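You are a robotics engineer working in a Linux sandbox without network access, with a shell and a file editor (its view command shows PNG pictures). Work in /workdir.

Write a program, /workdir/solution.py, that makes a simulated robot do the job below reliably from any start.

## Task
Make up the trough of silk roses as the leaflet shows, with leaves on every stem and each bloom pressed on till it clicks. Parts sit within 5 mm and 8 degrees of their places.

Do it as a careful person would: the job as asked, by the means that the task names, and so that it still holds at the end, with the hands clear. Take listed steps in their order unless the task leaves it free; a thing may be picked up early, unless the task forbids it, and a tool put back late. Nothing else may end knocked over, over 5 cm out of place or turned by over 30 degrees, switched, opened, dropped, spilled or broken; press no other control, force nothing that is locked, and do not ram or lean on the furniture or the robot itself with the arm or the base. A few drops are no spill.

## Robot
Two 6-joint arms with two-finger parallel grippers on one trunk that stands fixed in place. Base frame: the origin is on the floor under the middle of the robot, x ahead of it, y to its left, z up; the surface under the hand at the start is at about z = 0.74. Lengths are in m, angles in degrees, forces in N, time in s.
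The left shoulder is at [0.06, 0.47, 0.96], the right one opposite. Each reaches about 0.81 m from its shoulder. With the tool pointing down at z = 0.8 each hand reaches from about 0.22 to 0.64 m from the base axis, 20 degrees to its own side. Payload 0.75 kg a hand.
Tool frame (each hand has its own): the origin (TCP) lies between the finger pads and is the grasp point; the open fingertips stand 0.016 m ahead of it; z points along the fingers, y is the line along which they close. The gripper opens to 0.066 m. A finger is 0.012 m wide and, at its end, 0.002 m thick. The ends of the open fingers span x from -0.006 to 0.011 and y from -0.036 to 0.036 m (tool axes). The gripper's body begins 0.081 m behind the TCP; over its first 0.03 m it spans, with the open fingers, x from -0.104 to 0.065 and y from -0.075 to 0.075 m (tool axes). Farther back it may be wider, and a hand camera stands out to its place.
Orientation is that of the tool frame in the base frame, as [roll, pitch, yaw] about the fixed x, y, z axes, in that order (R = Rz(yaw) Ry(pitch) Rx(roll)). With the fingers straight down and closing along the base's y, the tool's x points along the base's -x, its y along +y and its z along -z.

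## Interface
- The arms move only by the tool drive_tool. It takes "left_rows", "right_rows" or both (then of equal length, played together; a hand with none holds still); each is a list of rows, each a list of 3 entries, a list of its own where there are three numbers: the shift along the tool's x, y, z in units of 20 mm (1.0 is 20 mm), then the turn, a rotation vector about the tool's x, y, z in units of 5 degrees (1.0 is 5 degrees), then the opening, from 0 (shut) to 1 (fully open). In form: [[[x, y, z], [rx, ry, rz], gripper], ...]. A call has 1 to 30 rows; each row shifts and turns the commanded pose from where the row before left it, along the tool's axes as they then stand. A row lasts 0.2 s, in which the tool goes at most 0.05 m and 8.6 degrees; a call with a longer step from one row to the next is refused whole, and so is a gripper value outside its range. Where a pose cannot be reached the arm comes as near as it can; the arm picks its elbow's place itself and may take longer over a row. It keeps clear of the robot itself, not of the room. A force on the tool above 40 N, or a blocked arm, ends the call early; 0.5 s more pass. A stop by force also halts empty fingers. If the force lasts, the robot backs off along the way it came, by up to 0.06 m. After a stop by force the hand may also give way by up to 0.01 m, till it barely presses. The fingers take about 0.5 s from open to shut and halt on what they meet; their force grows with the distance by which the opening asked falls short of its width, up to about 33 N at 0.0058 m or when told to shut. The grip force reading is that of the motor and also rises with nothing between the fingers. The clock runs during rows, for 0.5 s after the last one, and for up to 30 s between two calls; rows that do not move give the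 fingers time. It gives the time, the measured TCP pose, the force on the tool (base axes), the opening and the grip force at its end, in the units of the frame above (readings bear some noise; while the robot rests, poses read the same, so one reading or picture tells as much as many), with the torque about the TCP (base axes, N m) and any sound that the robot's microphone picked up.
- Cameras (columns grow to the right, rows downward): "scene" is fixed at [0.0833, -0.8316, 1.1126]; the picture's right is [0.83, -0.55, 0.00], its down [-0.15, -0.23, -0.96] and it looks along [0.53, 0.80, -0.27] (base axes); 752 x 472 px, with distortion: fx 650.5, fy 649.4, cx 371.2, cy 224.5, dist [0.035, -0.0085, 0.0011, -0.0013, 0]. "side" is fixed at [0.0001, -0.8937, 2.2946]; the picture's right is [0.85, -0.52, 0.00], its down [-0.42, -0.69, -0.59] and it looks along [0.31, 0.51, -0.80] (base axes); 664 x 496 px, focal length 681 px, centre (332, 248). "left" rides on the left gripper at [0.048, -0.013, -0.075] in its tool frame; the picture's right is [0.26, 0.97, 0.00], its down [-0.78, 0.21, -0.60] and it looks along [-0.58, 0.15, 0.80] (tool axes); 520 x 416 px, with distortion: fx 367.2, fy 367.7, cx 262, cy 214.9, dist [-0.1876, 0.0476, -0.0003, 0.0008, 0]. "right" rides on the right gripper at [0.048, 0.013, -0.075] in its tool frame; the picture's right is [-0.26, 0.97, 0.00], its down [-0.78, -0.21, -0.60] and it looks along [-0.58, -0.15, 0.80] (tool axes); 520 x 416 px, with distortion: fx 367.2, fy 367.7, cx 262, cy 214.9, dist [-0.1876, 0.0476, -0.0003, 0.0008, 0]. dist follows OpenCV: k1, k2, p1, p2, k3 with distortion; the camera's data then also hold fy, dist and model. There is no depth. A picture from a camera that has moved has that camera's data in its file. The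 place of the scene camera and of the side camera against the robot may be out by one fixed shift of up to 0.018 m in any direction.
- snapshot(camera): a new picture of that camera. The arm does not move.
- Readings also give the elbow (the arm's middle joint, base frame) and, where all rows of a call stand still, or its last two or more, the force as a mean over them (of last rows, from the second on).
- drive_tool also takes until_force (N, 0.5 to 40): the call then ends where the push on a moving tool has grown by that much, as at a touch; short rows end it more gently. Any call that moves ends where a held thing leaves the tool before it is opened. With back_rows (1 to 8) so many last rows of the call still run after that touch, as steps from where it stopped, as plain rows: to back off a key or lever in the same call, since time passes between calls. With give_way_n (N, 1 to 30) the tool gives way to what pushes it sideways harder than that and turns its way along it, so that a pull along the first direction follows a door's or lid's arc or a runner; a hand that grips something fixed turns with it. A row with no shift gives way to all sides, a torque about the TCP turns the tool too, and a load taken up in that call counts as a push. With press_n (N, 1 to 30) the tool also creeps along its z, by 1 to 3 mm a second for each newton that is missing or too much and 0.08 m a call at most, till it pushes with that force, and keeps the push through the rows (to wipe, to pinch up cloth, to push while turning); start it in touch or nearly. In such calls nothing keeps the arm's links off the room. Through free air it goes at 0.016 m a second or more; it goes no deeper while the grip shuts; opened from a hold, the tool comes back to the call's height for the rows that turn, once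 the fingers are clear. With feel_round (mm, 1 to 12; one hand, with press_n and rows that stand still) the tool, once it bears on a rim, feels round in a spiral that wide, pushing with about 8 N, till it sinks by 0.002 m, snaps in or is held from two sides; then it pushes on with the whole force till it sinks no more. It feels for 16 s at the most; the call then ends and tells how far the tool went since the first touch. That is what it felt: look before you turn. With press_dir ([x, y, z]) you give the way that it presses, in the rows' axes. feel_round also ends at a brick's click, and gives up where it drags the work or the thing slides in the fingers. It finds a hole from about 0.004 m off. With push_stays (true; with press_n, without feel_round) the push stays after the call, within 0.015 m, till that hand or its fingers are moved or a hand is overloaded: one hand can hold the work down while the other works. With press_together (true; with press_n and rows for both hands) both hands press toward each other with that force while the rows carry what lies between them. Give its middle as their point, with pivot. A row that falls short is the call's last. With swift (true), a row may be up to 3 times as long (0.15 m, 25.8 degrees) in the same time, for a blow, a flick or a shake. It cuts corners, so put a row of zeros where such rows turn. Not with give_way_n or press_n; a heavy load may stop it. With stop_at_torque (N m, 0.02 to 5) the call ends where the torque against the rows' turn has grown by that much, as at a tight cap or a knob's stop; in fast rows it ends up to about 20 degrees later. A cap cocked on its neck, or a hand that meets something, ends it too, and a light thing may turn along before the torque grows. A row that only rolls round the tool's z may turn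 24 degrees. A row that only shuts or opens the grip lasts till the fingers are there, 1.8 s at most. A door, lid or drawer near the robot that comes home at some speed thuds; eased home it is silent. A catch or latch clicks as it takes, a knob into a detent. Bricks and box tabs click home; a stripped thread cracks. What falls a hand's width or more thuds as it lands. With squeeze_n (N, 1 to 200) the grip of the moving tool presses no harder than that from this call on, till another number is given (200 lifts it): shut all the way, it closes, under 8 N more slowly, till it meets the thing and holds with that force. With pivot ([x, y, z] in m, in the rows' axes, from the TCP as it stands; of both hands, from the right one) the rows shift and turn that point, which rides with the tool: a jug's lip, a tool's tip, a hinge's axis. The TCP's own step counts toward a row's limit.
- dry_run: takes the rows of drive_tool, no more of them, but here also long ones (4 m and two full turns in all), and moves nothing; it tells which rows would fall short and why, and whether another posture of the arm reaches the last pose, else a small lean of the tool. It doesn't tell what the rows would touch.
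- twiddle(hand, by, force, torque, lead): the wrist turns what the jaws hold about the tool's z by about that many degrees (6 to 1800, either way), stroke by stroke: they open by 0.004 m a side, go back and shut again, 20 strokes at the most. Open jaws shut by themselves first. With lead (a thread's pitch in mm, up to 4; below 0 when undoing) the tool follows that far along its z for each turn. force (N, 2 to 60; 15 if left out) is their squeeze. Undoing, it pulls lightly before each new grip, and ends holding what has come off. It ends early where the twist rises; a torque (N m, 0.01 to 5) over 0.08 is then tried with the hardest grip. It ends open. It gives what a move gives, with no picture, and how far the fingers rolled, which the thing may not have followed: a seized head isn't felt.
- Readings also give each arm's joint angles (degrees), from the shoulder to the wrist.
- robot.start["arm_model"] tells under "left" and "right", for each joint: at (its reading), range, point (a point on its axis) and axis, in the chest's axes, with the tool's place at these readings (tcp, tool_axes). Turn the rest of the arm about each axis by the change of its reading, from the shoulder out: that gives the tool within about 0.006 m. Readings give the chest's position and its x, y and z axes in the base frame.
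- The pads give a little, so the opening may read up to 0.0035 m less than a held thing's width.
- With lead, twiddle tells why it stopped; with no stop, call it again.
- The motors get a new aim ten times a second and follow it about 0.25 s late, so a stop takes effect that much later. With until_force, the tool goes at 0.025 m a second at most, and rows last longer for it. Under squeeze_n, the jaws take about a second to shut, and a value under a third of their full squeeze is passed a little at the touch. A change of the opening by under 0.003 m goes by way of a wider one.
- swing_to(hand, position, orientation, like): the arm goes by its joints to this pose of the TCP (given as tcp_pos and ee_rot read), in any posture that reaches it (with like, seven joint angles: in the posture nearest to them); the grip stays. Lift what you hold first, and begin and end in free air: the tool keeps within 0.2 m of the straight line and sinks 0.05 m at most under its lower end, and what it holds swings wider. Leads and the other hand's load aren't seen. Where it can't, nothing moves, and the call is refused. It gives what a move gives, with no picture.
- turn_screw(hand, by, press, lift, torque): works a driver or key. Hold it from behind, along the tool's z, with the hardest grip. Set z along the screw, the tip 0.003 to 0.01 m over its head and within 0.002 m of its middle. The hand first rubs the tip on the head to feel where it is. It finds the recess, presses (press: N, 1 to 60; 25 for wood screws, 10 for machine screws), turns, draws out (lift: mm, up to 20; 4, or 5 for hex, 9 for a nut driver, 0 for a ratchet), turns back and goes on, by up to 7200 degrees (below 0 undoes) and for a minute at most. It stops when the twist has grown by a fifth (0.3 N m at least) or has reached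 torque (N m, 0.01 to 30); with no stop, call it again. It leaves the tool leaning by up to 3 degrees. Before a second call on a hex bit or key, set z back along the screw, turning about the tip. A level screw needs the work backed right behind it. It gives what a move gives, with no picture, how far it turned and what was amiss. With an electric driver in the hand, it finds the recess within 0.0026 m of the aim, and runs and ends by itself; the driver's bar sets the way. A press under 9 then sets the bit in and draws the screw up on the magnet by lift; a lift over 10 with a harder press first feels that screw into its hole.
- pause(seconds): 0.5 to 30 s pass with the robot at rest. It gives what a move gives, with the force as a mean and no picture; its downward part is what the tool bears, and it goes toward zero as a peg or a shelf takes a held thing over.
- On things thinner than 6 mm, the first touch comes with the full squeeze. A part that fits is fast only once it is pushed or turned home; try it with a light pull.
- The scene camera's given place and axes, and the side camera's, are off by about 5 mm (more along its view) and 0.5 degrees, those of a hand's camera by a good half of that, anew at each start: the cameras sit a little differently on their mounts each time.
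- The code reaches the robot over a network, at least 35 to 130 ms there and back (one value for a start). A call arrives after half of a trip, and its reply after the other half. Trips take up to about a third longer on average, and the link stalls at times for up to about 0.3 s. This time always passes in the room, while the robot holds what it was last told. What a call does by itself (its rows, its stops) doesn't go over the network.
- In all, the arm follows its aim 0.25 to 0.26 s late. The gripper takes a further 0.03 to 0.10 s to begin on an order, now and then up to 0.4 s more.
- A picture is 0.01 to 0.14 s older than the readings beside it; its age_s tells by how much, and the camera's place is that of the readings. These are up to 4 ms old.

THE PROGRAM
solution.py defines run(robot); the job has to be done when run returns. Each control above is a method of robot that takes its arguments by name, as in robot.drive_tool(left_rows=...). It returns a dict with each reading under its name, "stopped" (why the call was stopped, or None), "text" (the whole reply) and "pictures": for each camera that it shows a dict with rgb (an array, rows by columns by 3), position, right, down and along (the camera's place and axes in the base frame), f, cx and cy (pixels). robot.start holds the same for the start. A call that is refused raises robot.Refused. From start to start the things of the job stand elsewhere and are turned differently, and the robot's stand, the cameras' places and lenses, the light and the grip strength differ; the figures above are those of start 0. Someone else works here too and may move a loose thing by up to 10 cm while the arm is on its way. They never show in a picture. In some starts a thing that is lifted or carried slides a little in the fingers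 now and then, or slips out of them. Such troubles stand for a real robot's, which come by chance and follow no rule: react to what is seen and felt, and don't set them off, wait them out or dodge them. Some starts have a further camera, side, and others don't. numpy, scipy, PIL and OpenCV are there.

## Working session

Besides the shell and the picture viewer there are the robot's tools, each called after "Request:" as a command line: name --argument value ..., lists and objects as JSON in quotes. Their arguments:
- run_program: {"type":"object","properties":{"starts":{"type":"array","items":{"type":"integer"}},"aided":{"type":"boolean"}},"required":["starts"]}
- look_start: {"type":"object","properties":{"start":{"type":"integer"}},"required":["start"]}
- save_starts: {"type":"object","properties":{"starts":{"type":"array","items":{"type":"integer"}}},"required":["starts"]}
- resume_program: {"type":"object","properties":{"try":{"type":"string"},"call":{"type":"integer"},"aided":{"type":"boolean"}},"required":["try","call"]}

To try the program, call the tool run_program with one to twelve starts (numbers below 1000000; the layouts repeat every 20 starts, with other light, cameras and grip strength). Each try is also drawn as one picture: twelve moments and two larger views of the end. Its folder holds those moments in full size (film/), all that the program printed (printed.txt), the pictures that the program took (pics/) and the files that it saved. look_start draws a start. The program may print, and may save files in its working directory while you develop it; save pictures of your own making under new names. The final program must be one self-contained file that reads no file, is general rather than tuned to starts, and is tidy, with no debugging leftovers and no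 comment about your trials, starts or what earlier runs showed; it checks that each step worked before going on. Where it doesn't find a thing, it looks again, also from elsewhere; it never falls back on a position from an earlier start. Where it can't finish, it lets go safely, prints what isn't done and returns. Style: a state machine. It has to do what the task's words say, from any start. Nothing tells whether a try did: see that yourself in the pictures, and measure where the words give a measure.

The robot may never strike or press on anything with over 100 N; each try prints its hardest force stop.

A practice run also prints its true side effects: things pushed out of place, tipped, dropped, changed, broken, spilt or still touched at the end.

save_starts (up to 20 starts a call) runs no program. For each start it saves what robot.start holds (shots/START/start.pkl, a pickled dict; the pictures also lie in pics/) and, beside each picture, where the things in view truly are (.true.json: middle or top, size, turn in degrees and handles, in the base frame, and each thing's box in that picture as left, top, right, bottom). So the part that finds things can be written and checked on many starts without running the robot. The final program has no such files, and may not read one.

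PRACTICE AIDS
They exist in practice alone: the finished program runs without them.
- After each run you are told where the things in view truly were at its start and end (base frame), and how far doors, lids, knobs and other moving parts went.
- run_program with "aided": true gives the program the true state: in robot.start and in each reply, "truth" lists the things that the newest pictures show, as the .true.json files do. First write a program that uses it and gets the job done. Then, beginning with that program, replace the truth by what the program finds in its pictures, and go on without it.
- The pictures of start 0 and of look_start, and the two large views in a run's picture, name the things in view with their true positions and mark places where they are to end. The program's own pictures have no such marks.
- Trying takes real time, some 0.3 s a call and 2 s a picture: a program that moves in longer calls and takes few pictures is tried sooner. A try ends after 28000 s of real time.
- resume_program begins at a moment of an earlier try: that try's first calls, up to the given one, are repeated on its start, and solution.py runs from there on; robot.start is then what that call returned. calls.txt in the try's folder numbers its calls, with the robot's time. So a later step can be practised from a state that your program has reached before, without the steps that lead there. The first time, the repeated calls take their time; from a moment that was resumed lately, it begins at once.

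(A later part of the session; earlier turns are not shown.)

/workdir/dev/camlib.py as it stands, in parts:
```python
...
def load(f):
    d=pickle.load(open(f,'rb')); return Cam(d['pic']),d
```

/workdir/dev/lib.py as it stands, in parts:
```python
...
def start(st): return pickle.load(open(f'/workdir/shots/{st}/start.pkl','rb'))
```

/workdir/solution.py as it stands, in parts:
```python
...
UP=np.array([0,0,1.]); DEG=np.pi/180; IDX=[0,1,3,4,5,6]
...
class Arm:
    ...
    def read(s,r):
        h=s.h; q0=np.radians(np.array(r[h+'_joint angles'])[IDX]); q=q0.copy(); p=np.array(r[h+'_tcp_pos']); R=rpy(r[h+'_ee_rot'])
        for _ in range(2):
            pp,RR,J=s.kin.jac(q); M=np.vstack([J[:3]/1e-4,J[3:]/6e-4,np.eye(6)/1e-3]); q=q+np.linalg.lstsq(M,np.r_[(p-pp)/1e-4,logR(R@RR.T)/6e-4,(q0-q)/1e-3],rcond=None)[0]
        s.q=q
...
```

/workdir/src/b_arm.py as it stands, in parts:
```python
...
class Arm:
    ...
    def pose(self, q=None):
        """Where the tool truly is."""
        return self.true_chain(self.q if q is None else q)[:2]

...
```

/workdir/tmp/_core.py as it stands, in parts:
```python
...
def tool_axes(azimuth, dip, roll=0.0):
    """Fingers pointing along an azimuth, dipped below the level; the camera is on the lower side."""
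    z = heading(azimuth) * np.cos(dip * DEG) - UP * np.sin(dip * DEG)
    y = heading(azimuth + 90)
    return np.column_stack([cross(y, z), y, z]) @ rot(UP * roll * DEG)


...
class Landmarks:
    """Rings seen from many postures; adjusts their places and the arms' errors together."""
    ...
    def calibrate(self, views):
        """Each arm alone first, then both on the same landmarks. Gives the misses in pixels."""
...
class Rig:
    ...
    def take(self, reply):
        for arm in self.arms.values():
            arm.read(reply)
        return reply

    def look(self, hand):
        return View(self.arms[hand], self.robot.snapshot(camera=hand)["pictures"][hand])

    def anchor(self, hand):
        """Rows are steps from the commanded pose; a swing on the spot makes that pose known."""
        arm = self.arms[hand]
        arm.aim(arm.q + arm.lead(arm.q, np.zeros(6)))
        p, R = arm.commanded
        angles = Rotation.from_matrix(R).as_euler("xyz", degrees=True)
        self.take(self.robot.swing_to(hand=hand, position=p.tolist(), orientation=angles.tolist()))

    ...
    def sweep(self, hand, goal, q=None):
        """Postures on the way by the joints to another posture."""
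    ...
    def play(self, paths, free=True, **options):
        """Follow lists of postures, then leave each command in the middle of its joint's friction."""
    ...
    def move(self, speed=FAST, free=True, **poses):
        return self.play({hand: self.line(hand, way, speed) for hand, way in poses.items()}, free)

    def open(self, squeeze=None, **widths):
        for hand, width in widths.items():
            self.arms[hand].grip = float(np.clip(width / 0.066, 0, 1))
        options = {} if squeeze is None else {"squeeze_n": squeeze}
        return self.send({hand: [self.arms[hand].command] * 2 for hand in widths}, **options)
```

```bash
cd /workdir; cat > dev/devbase.py <<'E'
import pickle, time, os, traceback
np.set_printoptions(precision=4, suppress=True, linewidth=200)
_LOG=open('log.txt','w')
def say(*a): print(*a,file=_LOG,flush=True)
SURVEY=[[49,-5,115,13,37,8],[6,-42,145,39,60,16],[46,21,74,-17,74,135],[-2,26,70,20,107,-2],[70,18,80,-14,102,26],[42,28,62,4,94,-26],[32,33,56,-9,109,-58],[15,43,36,-3,106,-120],[26,36,49,12,86,-99],[25,36,44,25,84,-118],[-3,-15,125,32,48,-135],[22,-28,133,-25,55,-35]]
class Spy:
    """Wraps the robot: counts calls, keeps the last truth."""
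    def __init__(s,robot,start=None):
        s.r=robot; s.start=start or robot.start; s.n=0; s.truth={}; s.last=robot.start; s.Refused=robot.Refused; s.t0=time.time()
    def __getattr__(s,name):
        def f(**kw):
            r=getattr(s.r,name)(**kw); s.n+=1
            if name!='snapshot':
                s.last=r
                ex=[l for l in r['text'].split('\n') if not any(l.startswith(k) for k in('t:','left_','right_','chest'))]
                if r['stopped'] or (ex and name!='dry_run'): say('   call',s.n,name,'t',r.get('t'),'|',r['stopped'],'|',ex)
            s.truth=r.get('truth') or s.truth
            return r
        return f
def snap(rig,hand,name):
    v=rig.look(hand); pickle.dump(dict(hand=hand,rgb=v.rgb.astype(np.uint8),K=v.K,dist=v.dist,q=v.q,p=v.p,R=v.R,width=v.width,poses={h:a.pose() for h,a in rig.arms.items()},widths={h:a.width for h,a in rig.arms.items()},qs={h:a.q for h,a in rig.arms.items()},truth=rig.robot.truth,call=rig.robot.n),open(f'v_{name}_{hand}.pkl','wb')); return v
def show(rig,tag,**want):
    for h,p in want.items():
        a=rig.arms[h]; say(f'{rig.robot.n} {tag} {h} t={rig.robot.last["t"]} at {a.pose()[0]} err {((a.pose()[0]-p)*1e3).round(1)} F {a.force} w {a.width} g {rig.robot.last[h+"_grip_force"]} q {(a.q/DEG).round()}')
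def truth(rig,word,near=None):
    T=rig.robot.truth; T=T['things'] if isinstance(T,dict) else T
    L=[t for t in T if word in t['name']]
    if near is not None: L=sorted(L,key=lambda t:np.linalg.norm(np.array(t['centre'][:2])-near[:2]))[:1]
    return [(t['name'],t['centre'],'yaw',t['yaw'],'tilt',t['tilt'],t['foot_top_z']) for t in L]
def survey(rig):
    V=[]
    for k in range(12):
        rig.play({h:rig.sweep(h,np.array(SURVEY[(k+(6 if h=='right' else 0))%12])*DEG*([1]*6 if h=='left' else [-1,1,1,-1,1,-1])) for h in HANDS})
        V+=[snap(rig,h,f's{k:02d}') for h in HANDS]
    L=Landmarks(rig.arms,.75); t0=time.process_time(); m=L.calibrate(V); say('cal',time.process_time()-t0,len(m),np.percentile(m,[50,90,99]),L.board)
    P0=np.array([[.46,.01+(k-2.5)*.06,.8043] for k in range(6)]+[[.47,y,.767] for y in(.405,.33,.255)]+[[.44,y,.767] for y in(-.235,-.31,-.385)])
    P=np.array(L.places); d=np.linalg.norm(P[None]-P0[:,None],axis=2); ok=d.min(1)<.02; P=P[d.argmin(1)][ok]; P0=P0[ok]; a=P-P.mean(0); b=P0-P0.mean(0)
    yaw=np.arctan2((a[:,0]*b[:,1]-a[:,1]*b[:,0]).sum(),(a[:,:2]*b[:,:2]).sum()); G=rot(UP*yaw); t=P0.mean(0)-G@P.mean(0); say('gauge',yaw/DEG,t,ok.sum(),np.abs(P@G.T+t-P0).max(0))
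    for arm in rig.arms.values():
        p=G@arm.pose()[0]+t; arm.error[0]+=yaw; arm.error[FOOT_SHIFT]+=p-arm.pose()[0]; say(arm.hand,arm.error.round(6).tolist())
def settle(rig,hand,p,R,tol=.0004,n=3):
    for k in range(n):
        if np.linalg.norm((rig.arms[hand].pose()[0]-p)*[1,1,.5])<tol: break
        rig.move(**{hand:[(p,R)]})
def state(rig): return {h:dict(error=a.error,lead_terms=a.lead_terms,lead_cov=a.lead_cov,grip=a.grip,command=a.command) for h,a in rig.arms.items()}
def mark(rig,name): pickle.dump(dict(call=rig.robot.n,arms=state(rig),start={k:v for k,v in rig.robot.start.items()}),open(f'state_{name}.pkl','wb')); say('MARK',name,'call',rig.robot.n,'wall',time.time()-rig.robot.t0)
def resume(robot,f):
    S=pickle.load(open(f,'rb')); rig=Rig(Spy(robot,S['start'])); rig.robot.n=S['call']
    for h,a in rig.arms.items():
        d=S['arms'][h]; a.error,a.lead_terms,a.lead_cov,a.grip=d['error'],d['lead_terms'],d['lead_cov'],d['grip']; a.aim(d['command'])
    rig.take(robot.start); return rig
def run(robot):
    try: main(robot)
    except Exception: say(traceback.format_exc()); print('EXC',traceback.format_exc()[-300:])
E
cat > dev/e6.py <<'E'
def main(robot):
    say('can read',os.path.exists('/workdir/shots/0/start.pkl'),os.getcwd())
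    rig=Rig(Spy(robot)); A=rig.arms
    for h in HANDS: rig.anchor(h)
    survey(rig)
    home={h:np.array([40,0,100,0,60,0])*DEG*([1]*6 if h=='left' else [-1,1,1,-1,1,-1]) for h in HANDS}
    rig.play({h:rig.sweep(h,home[h]) for h in HANDS}); mark(rig,'cal')
    R={h:tool_axes(-90*SIDE[h],70) for h in HANDS}
    def both(x,z,speed=FAST,free=True,tag='',dy=0):
        P={h:np.array([x,.01+dy+.14*SIDE[h],z]) for h in HANDS}; rig.move(speed,free,**{h:[(P[h],R[h])] for h in HANDS}); show(rig,tag,**P)
    both(.46,.9,tag='over'); [snap(rig,h,'h0') for h in HANDS]
    both(.46,.83,tag='near'); both(.46,.806,SLOW,tag='at'); both(.46,.806,SLOW,tag='at'); [snap(rig,h,'h1') for h in HANDS]
    rig.open(squeeze=25,left=0,right=0); show(rig,'shut',left=0,right=0); [snap(rig,h,'h2') for h in HANDS]
    both(.46,.88,.015,False,'lift'); both(.46,.88,.015,True,'lift2'); [snap(rig,h,'h3') for h in HANDS]; say(truth(rig,'holder'))
    both(.58,.88,.02,True,'above'); both(.58,.869,SLOW,True,'hover'); both(.58,.869,SLOW,True,'hover'); [snap(rig,h,'h4') for h in HANDS]; say(truth(rig,'holder')); mark(rig,'hover')
    both(.58,.854,.004,False,'enter'); [snap(rig,h,'h5') for h in HANDS]; say(truth(rig,'holder'),truth(rig,'trough'))
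    if max(a.pose()[0][2] for a in A.values())<.859:
        both(.58,.827,.006,False,'down'); snap(rig,'left','h6'); say(truth(rig,'holder'),truth(rig,'trough'))
        rig.open(left=.052,right=.052); both(.58,.9,.015,False,'up'); [snap(rig,h,'h7') for h in HANDS]; say(truth(rig,'holder'),truth(rig,'trough'))
    rig.robot.pause(seconds=.5); mark(rig,'holder')
E
cat > dev/mk.sh <<'E'
#!/bin/bash
cd /workdir; cat src/[a-y]_*.py dev/devbase.py "$@" > solution.py; python -c "import ast;ast.parse(open('solution.py').read())"
E
chmod +x dev/mk.sh; dev/mk.sh dev/e6.py
```

```text
(no output)
```

Request:
run_program --starts '[0,1]' --aided true

```text
start 0: the program ran to its end; ended at 81 s after 54 calls; force stops 0; side effects: rt bar is still touched; picture: runs/007_start0/film.png
truly, at the start (base frame, m): stoneware trough middle [0.58, 0.01, 0.778], turned -90.0 degrees; green stem holder middle [0.46, 0.01, 0.776], turned -90.0 degrees; short stem middle [0.55, 0.343, 0.822], turned -90.0 degrees; leaf whorl middle [0.47, 0.405, 0.758], turned -90.0 degrees; medium stem middle [0.552, 0.416, 0.838], turned -90.0 degrees; leaf whorl middle [0.47, 0.33, 0.758], turned -73.0 degrees; long stem middle [0.618, 0.415, 0.853], turned -90.0 degrees; leaf whorl middle [0.47, 0.255, 0.758], turned -56.0 degrees; long stem middle [0.621, 0.271, 0.852], turned -90.0 degrees; leaf whorl middle [0.44, -0.235, 0.758], turned -39.0 degrees; medium stem middle [0.622, 0.344, 0.838], turned -90.0 degrees; leaf whorl middle [0.44, -0.31, 0.758], turned -22.0 degrees; short stem middle [0.55, 0.271, 0.822], turned -90.0 degrees; leaf whorl middle [0.44, -0.385, 0.758], turned -5.0 degrees; cream rose bloom middle [0.621, -0.235, 0.782], turned -90.0 degrees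; red rose bloom middle [0.536, -0.388, 0.782], turned -40.0 degrees
truly, at the end (base frame, m): stoneware trough middle [0.58, 0.01, 0.778], turned -90.0 degrees; green stem holder middle [0.469, 0.006, 0.841], turned -88.0 degrees; short stem middle [0.55, 0.343, 0.822], turned -90.0 degrees; leaf whorl middle [0.47, 0.405, 0.758], turned -90.0 degrees; medium stem middle [0.552, 0.416, 0.838], turned -90.0 degrees; leaf whorl middle [0.47, 0.33, 0.758], turned -73.0 degrees; long stem middle [0.618, 0.415, 0.853], turned -90.0 degrees; leaf whorl middle [0.47, 0.255, 0.758], turned -56.0 degrees; long stem middle [0.62, 0.271, 0.852], turned -90.0 degrees; leaf whorl middle [0.44, -0.235, 0.758], turned -39.0 degrees; medium stem middle [0.622, 0.344, 0.838], turned -90.0 degrees; leaf whorl middle [0.44, -0.31, 0.758], turned -22.0 degrees; short stem middle [0.55, 0.271, 0.822], turned -90.0 degrees; leaf whorl middle [0.44, -0.385, 0.758], turned -5.0 degrees; cream rose bloom middle [0.621, -0.235, 0.782], turned -90.0 degrees; red rose bloom middle [0.536, -0.388, 0.782], turned -40.0 degrees
  diff_b_a = subtract(b, a)
EXC and: self.line(hand, way, speed) for hand, way in poses.items()}, free)
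                            ~~~~~~~~~^^^^^^^^^^^^^^^^^^
  File "solution.py", line 512, in line
    raise Trouble(f"the {hand} arm can't reach {np.round(p, 3)}")
<run_path>.Trouble: the right arm can't reach [ 0.58 -0.13  0.88]

start 1: the program ran to its end; ended at 77 s after 54 calls; force stops 0; side effects: rt bar is still touched; picture: runs/007_start1/film.png
truly, at the start (base frame, m): stoneware trough middle [0.58, 0.01, 0.778], turned -90.0 degrees; green stem holder middle [0.46, 0.01, 0.776], turned -90.0 degrees; short stem middle [0.55, 0.343, 0.822], turned -90.0 degrees; leaf whorl middle [0.47, 0.405, 0.758], turned -90.0 degrees; medium stem middle [0.552, 0.416, 0.838], turned -90.0 degrees; leaf whorl middle [0.47, 0.33, 0.758], turned -73.0 degrees; long stem middle [0.618, 0.415, 0.853], turned -90.0 degrees; leaf whorl middle [0.47, 0.255, 0.758], turned -56.0 degrees; long stem middle [0.621, 0.271, 0.852], turned -90.0 degrees; leaf whorl middle [0.44, -0.235, 0.758], turned -39.0 degrees; medium stem middle [0.622, 0.344, 0.838], turned -90.0 degrees; leaf whorl middle [0.44, -0.31, 0.758], turned -22.0 degrees; short stem middle [0.55, 0.271, 0.822], turned -90.0 degrees; leaf whorl middle [0.44, -0.385, 0.758], turned -5.0 degrees; cream rose bloom middle [0.621, -0.235, 0.782], turned -90.0 degrees; red rose bloom middle [0.536, -0.388, 0.782], turned -40.0 degrees
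truly, at the end (base frame, m): stoneware trough middle [0.58, 0.01, 0.778], turned -90.0 degrees; green stem holder middle [0.455, 0.01, 0.843], turned -86.0 degrees; short stem middle [0.55, 0.343, 0.822], turned -90.0 degrees; leaf whorl middle [0.47, 0.405, 0.758], turned -90.0 degrees; medium stem middle [0.552, 0.416, 0.838], turned -90.0 degrees; leaf whorl middle [0.47, 0.33, 0.758], turned -73.0 degrees; long stem middle [0.618, 0.415, 0.853], turned -90.0 degrees; leaf whorl middle [0.47, 0.255, 0.758], turned -56.0 degrees; long stem middle [0.62, 0.271, 0.852], turned -90.0 degrees; leaf whorl middle [0.44, -0.235, 0.758], turned -39.0 degrees; medium stem middle [0.622, 0.344, 0.838], turned -90.0 degrees; leaf whorl middle [0.44, -0.31, 0.758], turned -22.0 degrees; short stem middle [0.55, 0.271, 0.822], turned -90.0 degrees; leaf whorl middle [0.44, -0.385, 0.758], turned -5.0 degrees; cream rose bloom middle [0.621, -0.235, 0.782], turned -90.0 degrees; red rose bloom middle [0.536, -0.388, 0.782], turned -40.0 degrees
  diff_b_a = subtract(b, a)
EXC and: self.line(hand, way, speed) for hand, way in poses.items()}, free)
                            ~~~~~~~~~^^^^^^^^^^^^^^^^^^
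  File "solution.py", line 512, in line
    raise Trouble(f"the {hand} arm can't reach {np.round(p, 3)}")
<run_path>.Trouble: the right arm can't reach [ 0.58 -0.13  0.88]
```

```bash
cd /workdir; cut -c1-260 runs/007_start0/log.txt; grep -v '^[0-9]* \(over\|near\)' runs/007_start1/log.txt | cut -c1-200
```

```text
can read True /workdir/runs/007_start0
   call 3 drive_tool t 6.9 | None | ["left joints allow a turn about the tool's z of: [180.0, -160.0]", "right joints allow a turn about the tool's z of: [110.0, -230.0]"]
   call 6 drive_tool t 10.6 | None | ["left joints allow a turn about the tool's z of: [190.0, -160.0]", "right joints allow a turn about the tool's z of: [50.0, -290.0]"]
   call 9 drive_tool t 14.9 | None | ["left joints allow a turn about the tool's z of: [310.0, -40.0]", "right joints allow a turn about the tool's z of: [70.0, -270.0]"]
   call 12 drive_tool t 20.1 | None | ["left joints allow a turn about the tool's z of: [170.0, -170.0]", "right joints allow a turn about the tool's z of: [50.0, -290.0]"]
   call 15 drive_tool t 23.9 | None | ["left joints allow a turn about the tool's z of: [200.0, -140.0]", "right joints allow a turn about the tool's z of: [40.0, -310.0]"]
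   call 18 drive_tool t 27.5 | None | ["left joints allow a turn about the tool's z of: [140.0, -200.0]", "right joints allow a turn about the tool's z of: [140.0, -210.0]"]
   call 21 drive_tool t 31.2 | None | ["left joints allow a turn about the tool's z of: [110.0, -230.0]", "right joints allow a turn about the tool's z of: [180.0, -160.0]"]
   call 24 drive_tool t 35.0 | None | ["left joints allow a turn about the tool's z of: [50.0, -290.0]", "right joints allow a turn about the tool's z of: [190.0, -160.0]"]
   call 27 drive_tool t 39.1 | None | ["left joints allow a turn about the tool's z of: [70.0, -270.0]", "right joints allow a turn about the tool's z of: [310.0, -40.0]"]
   call 30 drive_tool t 44.1 | None | ["left joints allow a turn about the tool's z of: [50.0, -290.0]", "right joints allow a turn about the tool's z of: [170.0, -170.0]"]
   call 33 drive_tool t 48.0 | None | ["left joints allow a turn about the tool's z of: [40.0, -310.0]", "right joints allow a turn about the tool's z of: [200.0, -140.0]"]
   call 36 drive_tool t 51.6 | None | ["left joints allow a turn about the tool's z of: [140.0, -210.0]", "right joints allow a turn about the tool's z of: [150.0, -200.0]"]
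cal 6.258979588000001 1 [nan nan nan] 0.7424578790964219
gauge -1.331395606645748 [-0.0094 -0.001   0.0065] 9 [0.0013 0.0028 0.0007]
left [-0.023237, 0.016718, -0.002689, -0.071075, -0.010332, 0.097202, 0.002548, 0.001028, -0.004814, 0.00439, 0.002519, -0.003701, 9.5e-05, -0.015909, 0.006542, -0.003974, -0.000202]
right [-0.023237, 0.0, 0.0, 0.0, 0.0, 0.0, 0.001578, 0.000703, -0.000615, 0.002446, -0.007706, 0.002206, -0.020318, -0.002287, 0.006515, 0.0, 0.0]
   call 39 drive_tool t 61.1 | None | ["left joints allow a turn about the tool's z of: [170.0, -170.0]", "right joints allow a turn about the tool's z of: [170.0, -170.0]"]
MARK cal call 39 wall 62.327555656433105
   call 40 drive_tool t 66.6 | None | ["left joints allow a turn about the tool's z of: [100.0, -250.0]", "right joints allow a turn about the tool's z of: [240.0, -110.0]"]
40 over left t=66.6 at [0.4591 0.15   0.9003] err [-0.9  0.   0.3] F [-5.4  2.5 -2.8] w 0.0661 g 0.1 q [ 32.  26.  87.  24.  58. -75.]
40 over right t=66.6 at [ 0.4593 -0.1279  0.9031] err [-0.7  2.1  3.1] F [3.1 1.4 0.2] w 0.0661 g 0.1 q [ 35.  34.  74.  19.  62. -64.]
   call 43 drive_tool t 68.7 | None | ["left joints allow a turn about the tool's z of: [90.0, -250.0]", "right joints allow a turn about the tool's z of: [240.0, -100.0]"]
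43 near left t=68.7 at [0.4612 0.1497 0.8304] err [ 1.2 -0.3  0.4] F [ 0.  -0.1 -0.5] w 0.0661 g 0.0 q [ 32.  33.  90.  27.  49. -79.]
43 near right t=68.7 at [ 0.4594 -0.1293  0.8293] err [-0.6  0.7 -0.7] F [ 0.9  2.  -1.3] w 0.0661 g 0.2 q [ 35.  40.  78.  21.  53. -69.]
   call 44 drive_tool t 71.2 | None | ["left joints allow a turn about the tool's z of: [90.0, -250.0]", "right joints allow a turn about the tool's z of: [240.0, -100.0]"]
44 at left t=71.2 at [0.4678 0.1487 0.8208] err [ 7.8 -1.3 14.8] F [0.8 2.8 8.1] w 0.0661 g 0.1 q [ 32.  34.  91.  28.  45. -81.]
44 at right t=71.2 at [ 0.4587 -0.1313  0.8048] err [-1.3 -1.3 -1.2] F [-6.  -2.5 -1.9] w 0.0661 g 0.1 q [ 34.  42.  79.  22.  50. -70.]
   call 45 drive_tool t 73.2 | None | ["left joints allow a turn about the tool's z of: [90.0, -250.0]", "right joints allow a turn about the tool's z of: [240.0, -100.0]"]
45 at left t=73.2 at [0.4678 0.1487 0.8207] err [ 7.8 -1.3 14.7] F [-3.2  3.7  8.8] w 0.0661 g 0.0 q [ 32.  34.  91.  29.  45. -82.]
45 at right t=73.2 at [ 0.4591 -0.1303  0.8061] err [-0.9 -0.3  0.1] F [-4.3 -3.2 -1.7] w 0.0661 g 0.0 q [ 34.  42.  79.  22.  50. -70.]
   call 48 drive_tool t 76.8 | None | ["left joints allow a turn about the tool's z of: [90.0, -250.0]", "right joints allow a turn about the tool's z of: [240.0, -100.0]"]
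48 shut left t=76.8 at [0.4649 0.1443 0.8238] err [464.9 144.3 823.8] F [ 4.5 -2.5 11.8] w 0.0 g 2.7 q [ 32.  33.  91.  29.  46. -81.]
48 shut right t=76.8 at [ 0.4619 -0.1314  0.8061] err [ 461.9 -131.4  806.1] F [5.9 3.5 0.6] w 0.0395 g 21.7 q [ 34.  42.  79.  22.  49. -70.]
   call 51 drive_tool t 79.7 | None | ["left joints allow a turn about the tool's z of: [100.0, -250.0]", "right joints allow a turn about the tool's z of: [240.0, -110.0]"]
51 lift left t=79.7 at [0.4583 0.1499 0.8792] err [-1.7 -0.1 -0.8] F [-1.8  1.7 -2.1] w 0.0 g 1.4 q [ 32.  28.  88.  25.  56. -76.]
51 lift right t=79.7 at [ 0.459  -0.1302  0.8769] err [-1.  -0.2 -3.1] F [-4.7 -2.3 -4.2] w 0.0395 g 22.0 q [ 34.  36.  76.  19.  59. -65.]
   call 52 drive_tool t 81.1 | None | ["left joints allow a turn about the tool's z of: [100.0, -250.0]", "right joints allow a turn about the tool's z of: [240.0, -110.0]"]
52 lift2 left t=81.1 at [0.4593 0.1495 0.8804] err [-0.7 -0.5  0.4] F [ 2.3 -1.4 -0.1] w 0.0 g 0.9 q [ 32.  28.  88.  25.  56. -76.]
52 lift2 right t=81.1 at [ 0.4601 -0.1307  0.8788] err [ 0.1 -0.7 -1.2] F [-7.6 -5.1 -5.5] w 0.0395 g 21.8 q [ 34.  36.  76.  19.  59. -66.]
[('green stem holder', [0.469, 0.006, 0.841], 'yaw', -88.0, 'tilt', 4, [0.803, 0.88])]
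Traceback (most recent call last):
  File "solution.py", line 622, in run
    try: main(robot)
         ~~~~^^^^^^^
  File "solution.py", line 638, in main
    both(.58,.88,.02,True,'above'); both(.58,.869,SLOW,True,'hover'); both(.58,.869,SLOW,True,'hover'); [snap(rig,h,'h4') for h in HANDS]; say(truth(rig,'holder')); mark(rig,'hover')
    ~~~~^^^^^^^^^^^^^^^^^^^^^^^^^^
  File "solution.py", line 633, in both
    P={h:np.array([x,.01+dy+.14*SIDE[h],z]) for h in HANDS}; rig.move(speed,free,**{h:[(P[h],R[h])] for h in HANDS}); show(rig,tag,**P)
                                                             ~~~~~~~~^^^^^^^^^^^^^^^^^^^^^^^^^^^^^^^^^^^^^^^^^^^^^^^
  File "solution.py", line 561, in move
    return self.play({hand: self.line(hand, way, speed) for hand, way in poses.items()}, free)
                            ~~~~~~~~~^^^^^^^^^^^^^^^^^^
  File "solution.py", line 512, in line
    raise Trouble(f"the {hand} arm can't reach {np.round(p, 3)}")
<run_path>.Trouble: the right arm can't reach [ 0.58 -0.13  0.88]

can read True /workdir/runs/007_start1
   call 3 drive_tool t 6.6 | None | ["left joints allow a turn about the tool's z of: [180.0, -160.0]", "right joints allow a turn about the tool's z of: [110.0, -230.0]"]
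   call 6 drive_tool t 10.3 | None | ["left joints allow a turn about the tool's z of: [190.0, -160.0]", "right joints allow a turn about the tool's z of: [50.0, -290.0]"]
   call 9 drive_tool t 14.3 | None | ["left joints allow a turn about the tool's z of: [310.0, -40.0]", "right joints allow a turn about the tool's z of: [70.0, -270.0]"]
   call 12 drive_tool t 19.3 | None | ["left joints allow a turn about the tool's z of: [170.0, -170.0]", "right joints allow a turn about the tool's z of: [50.0, -290.0]"]
   call 15 drive_tool t 23.0 | None | ["left joints allow a turn about the tool's z of: [200.0, -140.0]", "right joints allow a turn about the tool's z of: [40.0, -310.0]"]
   call 18 drive_tool t 26.3 | None | ["left joints allow a turn about the tool's z of: [150.0, -200.0]", "right joints allow a turn about the tool's z of: [140.0, -210.0]"]
   call 21 drive_tool t 29.9 | None | ["left joints allow a turn about the tool's z of: [110.0, -230.0]", "right joints allow a turn about the tool's z of: [180.0, -160.0]"]
   call 24 drive_tool t 33.5 | None | ["left joints allow a turn about the tool's z of: [50.0, -290.0]", "right joints allow a turn about the tool's z of: [190.0, -160.0]"]
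   call 27 drive_tool t 37.4 | None | ["left joints allow a turn about the tool's z of: [70.0, -270.0]", "right joints allow a turn about the tool's z of: [310.0, -40.0]"]
   call 30 drive_tool t 42.4 | None | ["left joints allow a turn about the tool's z of: [50.0, -290.0]", "right joints allow a turn about the tool's z of: [170.0, -170.0]"]
   call 33 drive_tool t 46.1 | None | ["left joints allow a turn about the tool's z of: [40.0, -310.0]", "right joints allow a turn about the tool's z of: [200.0, -140.0]"]
   call 36 drive_tool t 49.5 | None | ["left joints allow a turn about the tool's z of: [140.0, -210.0]", "right joints allow a turn about the tool's z of: [150.0, -200.0]"]
cal 6.089355293000001 1 [nan nan nan] 0.7458199734472537
gauge -1.3384761124533466 [-0.0051  0.0017  0.0032] 10 [0.0017 0.0087 0.0001]
left [-0.023361, 0.003742, 0.007752, -0.062887, 0.005497, -0.016264, 0.000648, 0.002294, 0.004253, 0.001795, -0.003838, -0.003461, 0.004482, -0.013025, 0.00319, 0.003371, -3.9e-05]
right [-0.023361, -0.0, 0.0, 0.0, 0.0, 0.0, -0.000683, 0.00388, -0.001437, -0.001143, -0.002061, -0.000843, -0.016131, 0.00041, 0.003213, 0.0, -0.0]
   call 39 drive_tool t 58.6 | None | ["left joints allow a turn about the tool's z of: [170.0, -170.0]", "right joints allow a turn about the tool's z of: [170.0, -170.0]"]
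MARK cal call 39 wall 56.6811683177948
   call 40 drive_tool t 64.1 | None | ["left joints allow a turn about the tool's z of: [100.0, -240.0]", "right joints allow a turn about the tool's z of: [240.0, -110.0]"]
   call 43 drive_tool t 66.0 | None | ["left joints allow a turn about the tool's z of: [100.0, -240.0]", "right joints allow a turn about the tool's z of: [240.0, -100.0]"]
   call 44 drive_tool t 68.4 | None | ["left joints allow a turn about the tool's z of: [100.0, -250.0]", "right joints allow a turn about the tool's z of: [240.0, -100.0]"]
44 at left t=68.4 at [0.4678 0.149  0.8191] err [ 7.8 -1.  13.1] F [-0.3  1.3  8.8] w 0.066 g 0.1 q [ 32.  34.  91.  28.  45. -74.]
44 at right t=68.4 at [ 0.4593 -0.1295  0.8047] err [-0.7  0.5 -1.3] F [ 0.  -0.6 -1.6] w 0.066 g 0.0 q [ 34.  41.  81.  22.  49. -70.]
   call 45 drive_tool t 70.2 | None | ["left joints allow a turn about the tool's z of: [100.0, -250.0]", "right joints allow a turn about the tool's z of: [240.0, -100.0]"]
45 at left t=70.2 at [0.4677 0.1488 0.8191] err [ 7.7 -1.2 13.1] F [ 5.5 -0.9  9.5] w 0.066 g 0.0 q [ 32.  34.  91.  28.  45. -75.]
45 at right t=70.2 at [ 0.4599 -0.1297  0.8051] err [-0.1  0.3 -0.9] F [ 8.6  5.2 -1.9] w 0.066 g 0.2 q [ 34.  41.  81.  22.  49. -70.]
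   call 48 drive_tool t 72.0 | None | ["left joints allow a turn about the tool's z of: [100.0, -250.0]", "right joints allow a turn about the tool's z of: [240.0, -100.0]"]
48 shut left t=72.0 at [0.4663 0.1491 0.8174] err [466.3 149.1 817.4] F [ 9.1 -3.3  7.9] w 0.0398 g 25.3 q [ 32.  34.  91.  28.  45. -73.]
48 shut right t=72.0 at [ 0.4599 -0.13    0.8049] err [ 459.9 -130.   804.9] F [11.3  5.4  0.2] w 0.0395 g 24.7 q [ 34.  41.  81.  22.  49. -70.]
   call 51 drive_tool t 75.0 | None | ["left joints allow a turn about the tool's z of: [100.0, -240.0]", "right joints allow a turn about the tool's z of: [240.0, -110.0]"]
51 lift left t=75.0 at [0.4607 0.1492 0.8806] err [ 0.7 -0.8  0.6] F [ 8.2 -5.1  0.7] w 0.0403 g 24.9 q [ 32.  28.  88.  25.  55. -67.]
51 lift right t=75.0 at [ 0.4575 -0.1286  0.8763] err [-2.5  1.4 -3.7] F [ 4.4  4.2 -2.4] w 0.0395 g 25.3 q [ 35.  35.  77.  20.  59. -66.]
   call 52 drive_tool t 76.4 | None | ["left joints allow a turn about the tool's z of: [100.0, -240.0]", "right joints allow a turn about the tool's z of: [240.0, -110.0]"]
52 lift2 left t=76.4 at [0.4596 0.1498 0.8792] err [-0.4 -0.2 -0.8] F [-0.2 -0.1 -2. ] w 0.0403 g 25.1 q [ 32.  28.  88.  25.  55. -67.]
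52 lift2 right t=76.4 at [ 0.4572 -0.1281  0.8768] err [-2.8  1.9 -3.2] F [-6.  -0.8 -3.1] w 0.0395 g 24.9 q [ 35.  35.  77.  20.  59. -66.]
[('green stem holder', [0.455, 0.01, 0.843], 'yaw', -86.0, 'tilt', 2, [0.81, 0.877])]
Traceback (most recent call last):
  File "solution.py", line 622, in run
    try: main(robot)
         ~~~~^^^^^^^
  File "solution.py", line 638, in main
    both(.58,.88,.02,True,'above'); both(.58,.869,SLOW,True,'hover'); both(.58,.869,SLOW,True,'hover'); [snap(rig,h,'h4') for h in HANDS]; say(truth(rig,'holder')); mark(rig,'hover')
    ~~~~^^^^^^^^^^^^^^^^^^^^^^^^^^
  File "solution.py", line 633, in both
    P={h:np.array([x,.01+dy+.14*SIDE[h],z]) for h in HANDS}; rig.move(speed,free,**{h:[(P[h],R[h])] for h in HANDS}); show(rig,tag,**P)
                                                             ~~~~~~~~^^^^^^^^^^^^^^^^^^^^^^^^^^^^^^^^^^^^^^^^^^^^^^^
  File "solution.py", line 561, in move
    return self.play({hand: self.line(hand, way, speed) for hand, way in poses.items()}, free)
                            ~~~~~~~~~^^^^^^^^^^^^^^^^^^
  File "solution.py", line 512, in line
    raise Trouble(f"the {hand} arm can't reach {np.round(p, 3)}")
<run_path>.Trouble: the right arm can't reach [ 0.58 -0.13  0.88]
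```

```bash
cd /workdir; ls src runs/007_start0 | head -70 | tr '\n' ' '; python - <<'E'
import pickle,cv2,numpy as np
R='runs/007_start0/'
ims=[pickle.load(open(R+f'v_{n}.pkl','rb'))['rgb'][:,:,::-1] for n in('s00_right','s03_right','s07_right','h0_left','h1_left','h1_right')]
cv2.imwrite('tmp/a.png',np.vstack([np.hstack(ims[:3]),np.hstack(ims[3:])]))
s=pickle.load(open('shots/0/start.pkl','rb'))
for h in('left','right'): print(h,np.round(s['arm_model'][h]['axis'],2).tolist(),s['arm_model'][h]['range'])
E
```

```text
runs/007_start0: calls.txt film film.png log.txt pics printed.txt solution.py state_cal.pkl v_h0_left.pkl v_h0_right.pkl v_h1_left.pkl v_h1_right.pkl v_h2_left.pkl v_h2_right.pkl v_h3_left.pkl v_h3_right.pkl v_s00_left.pkl v_s00_right.pkl v_s01_left.pkl v_s01_right.pkl v_s02_left.pkl v_s02_right.pkl v_s03_left.pkl v_s03_right.pkl v_s04_left.pkl v_s04_right.pkl v_s05_left.pkl v_s05_right.pkl v_s06_left.pkl v_s06_right.pkl v_s07_left.pkl v_s07_right.pkl v_s08_left.pkl v_s08_right.pkl v_s09_left.pkl v_s09_right.pkl v_s10_left.pkl v_s10_right.pkl v_s11_left.pkl v_s11_right.pkl  src: a_geom.py b_arm.py c_view.py d_cal.py g_rig.py left [[0.0, 0.0, -1.0], [0.4, 0.92, 0.0], [0.0, 0.0, 0.0], [0.4, 0.92, 0.0], [-0.91, 0.4, 0.13], [0.4, 0.92, 0.0], [0.01, -0.01, 1.0]] [[-175.0, 175.0], [-104.0, 70.0], [0.0, 0.0], [2.0, 178.0], [-175.0, 175.0], [-105.0, 126.0], [-175.0, 175.0]]
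right [[0.0, 0.0, 1.0], [-0.82, 0.57, 0.0], [0.0, 0.0, 0.0], [-0.82, 0.57, 0.0], [0.56, 0.81, 0.15], [-0.82, 0.57, 0.0], [-0.01, -0.01, -1.0]] [[-175.0, 175.0], [-104.0, 70.0], [0.0, 0.0], [2.0, 178.0], [-175.0, 175.0], [-105.0, 126.0], [-175.0, 175.0]]
```

View /workdir/tmp/a.png

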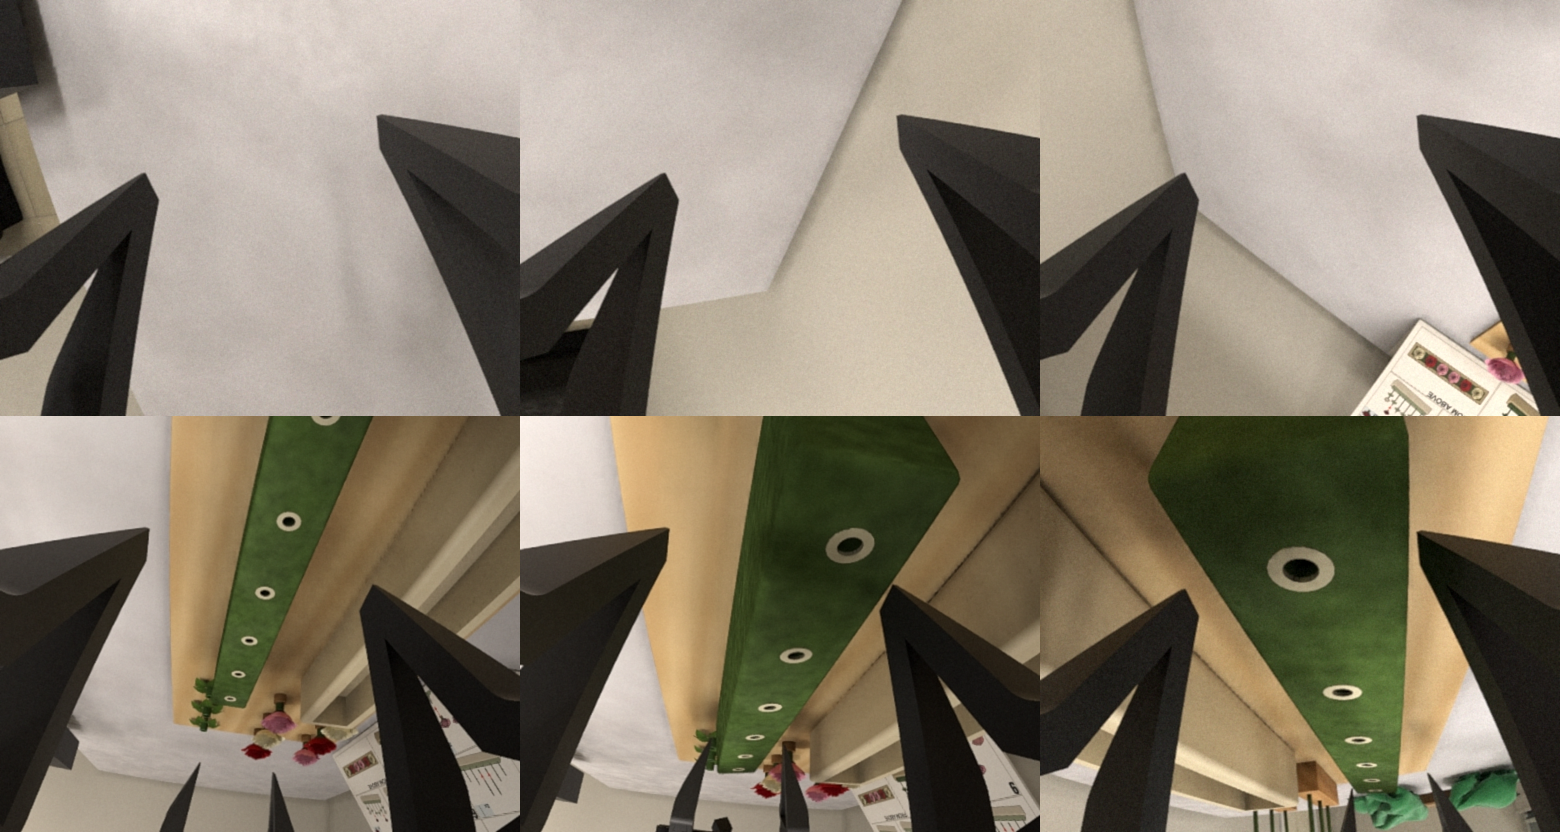

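View /workdir/runs/007_start0/film.png

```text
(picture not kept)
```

```bash
cd /workdir; python - <<'E'
s=open('dev/devbase.py').read()
s=s.replace("*DEG*([1]*6 if h=='left' else [-1,1,1,-1,1,-1]))","*DEG)").replace("for k in('t:','left_','right_','chest'))]","for k in('t:','left_','right_','chest','left joints allow','right joints allow'))]")
s=s.replace("say(arm.hand,arm.error.round(6).tolist())","say(arm.hand,(arm.error[:6]/DEG).round(2),(arm.error[6:9]*1e3).round(1),(arm.error[12:15]*1e3).round(1))")
s=s.replace("print('EXC',traceback.format_exc()[-300:])","print('EXC',traceback.format_exc()[-100:])")
open('dev/devbase.py','w').write(s)
s=open('dev/e6.py').read()
s=s.replace("*DEG*([1]*6 if h=='left' else [-1,1,1,-1,1,-1])","*DEG").replace("tool_axes(-90*SIDE[h],70)","tool_axes(-90*SIDE[h],65 if h=='left' else 60)").replace(".01+dy+.14*SIDE[h]",".005+dy+.145*SIDE[h]")
open('dev/e6.py','w').write(s)
E
dev/mk.sh dev/e6.py; rm -rf runs/007_*
```

```text
(no output)
```

Request:
run_program --starts '[0,1]' --aided true

```text
start 0: the program ran to its end; ended at 100 s after 69 calls; force stops 0; side effects: none; picture: runs/008_start0/film.png
truly, at the start (base frame, m): stoneware trough middle [0.58, 0.01, 0.778], turned -90.0 degrees; green stem holder middle [0.46, 0.01, 0.776], turned -90.0 degrees; short stem middle [0.55, 0.343, 0.822], turned -90.0 degrees; leaf whorl middle [0.47, 0.405, 0.758], turned -90.0 degrees; medium stem middle [0.552, 0.416, 0.838], turned -90.0 degrees; leaf whorl middle [0.47, 0.33, 0.758], turned -73.0 degrees; long stem middle [0.618, 0.415, 0.853], turned -90.0 degrees; leaf whorl middle [0.47, 0.255, 0.758], turned -56.0 degrees; long stem middle [0.621, 0.271, 0.852], turned -90.0 degrees; leaf whorl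 middle [0.44, -0.235, 0.758], turned -39.0 degrees; medium stem middle [0.622, 0.344, 0.838], turned -90.0 degrees; leaf whorl middle [0.44, -0.31, 0.758], turned -22.0 degrees; short stem middle [0.55, 0.271, 0.822], turned -90.0 degrees; leaf whorl middle [0.44, -0.385, 0.758], turned -5.0 degrees; cream rose bloom middle [0.621, -0.235, 0.782], turned -90.0 degrees; red rose bloom middle [0.536, -0.388, 0.782], turned -40.0 degrees
truly, at the end (base frame, m): stoneware trough middle [0.58, 0.01, 0.778], turned -90.0 degrees; green stem holder middle [0.579, 0.01, 0.796], turned -90.0 degrees; short stem middle [0.55, 0.343, 0.822], turned -90.0 degrees; leaf whorl middle [0.47, 0.405, 0.758], turned -90.0 degrees; medium stem middle [0.552, 0.416, 0.838], turned -90.0 degrees; leaf whorl middle [0.47, 0.33, 0.758], turned -73.0 degrees; long stem middle [0.618, 0.415, 0.853], turned -90.0 degrees; leaf whorl middle [0.47, 0.255, 0.758], turned -56.0 degrees; long stem middle [0.62, 0.271, 0.852], turned -90.0 degrees; leaf whorl middle [0.44, -0.235, 0.758], turned -39.0 degrees; medium stem middle [0.622, 0.344, 0.838], turned -90.0 degrees; leaf whorl middle [0.44, -0.31, 0.758], turned -22.0 degrees; short stem middle [0.55, 0.271, 0.822], turned -90.0 degrees; leaf whorl middle [0.44, -0.385, 0.758], turned -5.0 degrees; cream rose bloom middle [0.621, -0.235, 0.782], turned -90.0 degrees; red rose bloom middle [0.536, -0.388, 0.782], turned -40.0 degrees

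start 1: the program ran to its end; ended at 96 s after 69 calls; force stops 0; side effects: none; picture: runs/008_start1/film.png
truly, at the start (base frame, m): stoneware trough middle [0.58, 0.01, 0.778], turned -90.0 degrees; green stem holder middle [0.46, 0.01, 0.776], turned -90.0 degrees; short stem middle [0.55, 0.343, 0.822], turned -90.0 degrees; leaf whorl middle [0.47, 0.405, 0.758], turned -90.0 degrees; medium stem middle [0.552, 0.416, 0.838], turned -90.0 degrees; leaf whorl middle [0.47, 0.33, 0.758], turned -73.0 degrees; long stem middle [0.618, 0.415, 0.853], turned -90.0 degrees; leaf whorl middle [0.47, 0.255, 0.758], turned -56.0 degrees; long stem middle [0.621, 0.271, 0.852], turned -90.0 degrees; leaf whorl middle [0.44, -0.235, 0.758], turned -39.0 degrees; medium stem middle [0.622, 0.344, 0.838], turned -90.0 degrees; leaf whorl middle [0.44, -0.31, 0.758], turned -22.0 degrees; short stem middle [0.55, 0.271, 0.822], turned -90.0 degrees; leaf whorl middle [0.44, -0.385, 0.758], turned -5.0 degrees; cream rose bloom middle [0.621, -0.235, 0.782], turned -90.0 degrees; red rose bloom middle [0.536, -0.388, 0.782], turned -40.0 degrees
truly, at the end (base frame, m): stoneware trough middle [0.58, 0.01, 0.778], turned -90.0 degrees; green stem holder middle [0.579, 0.01, 0.796], turned -90.0 degrees; short stem middle [0.55, 0.343, 0.822], turned -90.0 degrees; leaf whorl middle [0.47, 0.405, 0.758], turned -90.0 degrees; medium stem middle [0.552, 0.416, 0.838], turned -90.0 degrees; leaf whorl middle [0.47, 0.33, 0.758], turned -73.0 degrees; long stem middle [0.618, 0.415, 0.853], turned -90.0 degrees; leaf whorl middle [0.47, 0.255, 0.758], turned -56.0 degrees; long stem middle [0.62, 0.271, 0.852], turned -90.0 degrees; leaf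 whorl middle [0.44, -0.235, 0.758], turned -39.0 degrees; medium stem middle [0.622, 0.344, 0.838], turned -90.0 degrees; leaf whorl middle [0.44, -0.31, 0.758], turned -22.0 degrees; short stem middle [0.55, 0.271, 0.822], turned -90.0 degrees; leaf whorl middle [0.44, -0.385, 0.758], turned -5.0 degrees; cream rose bloom middle [0.621, -0.235, 0.782], turned -90.0 degrees; red rose bloom middle [0.536, -0.388, 0.782], turned -40.0 degrees
```

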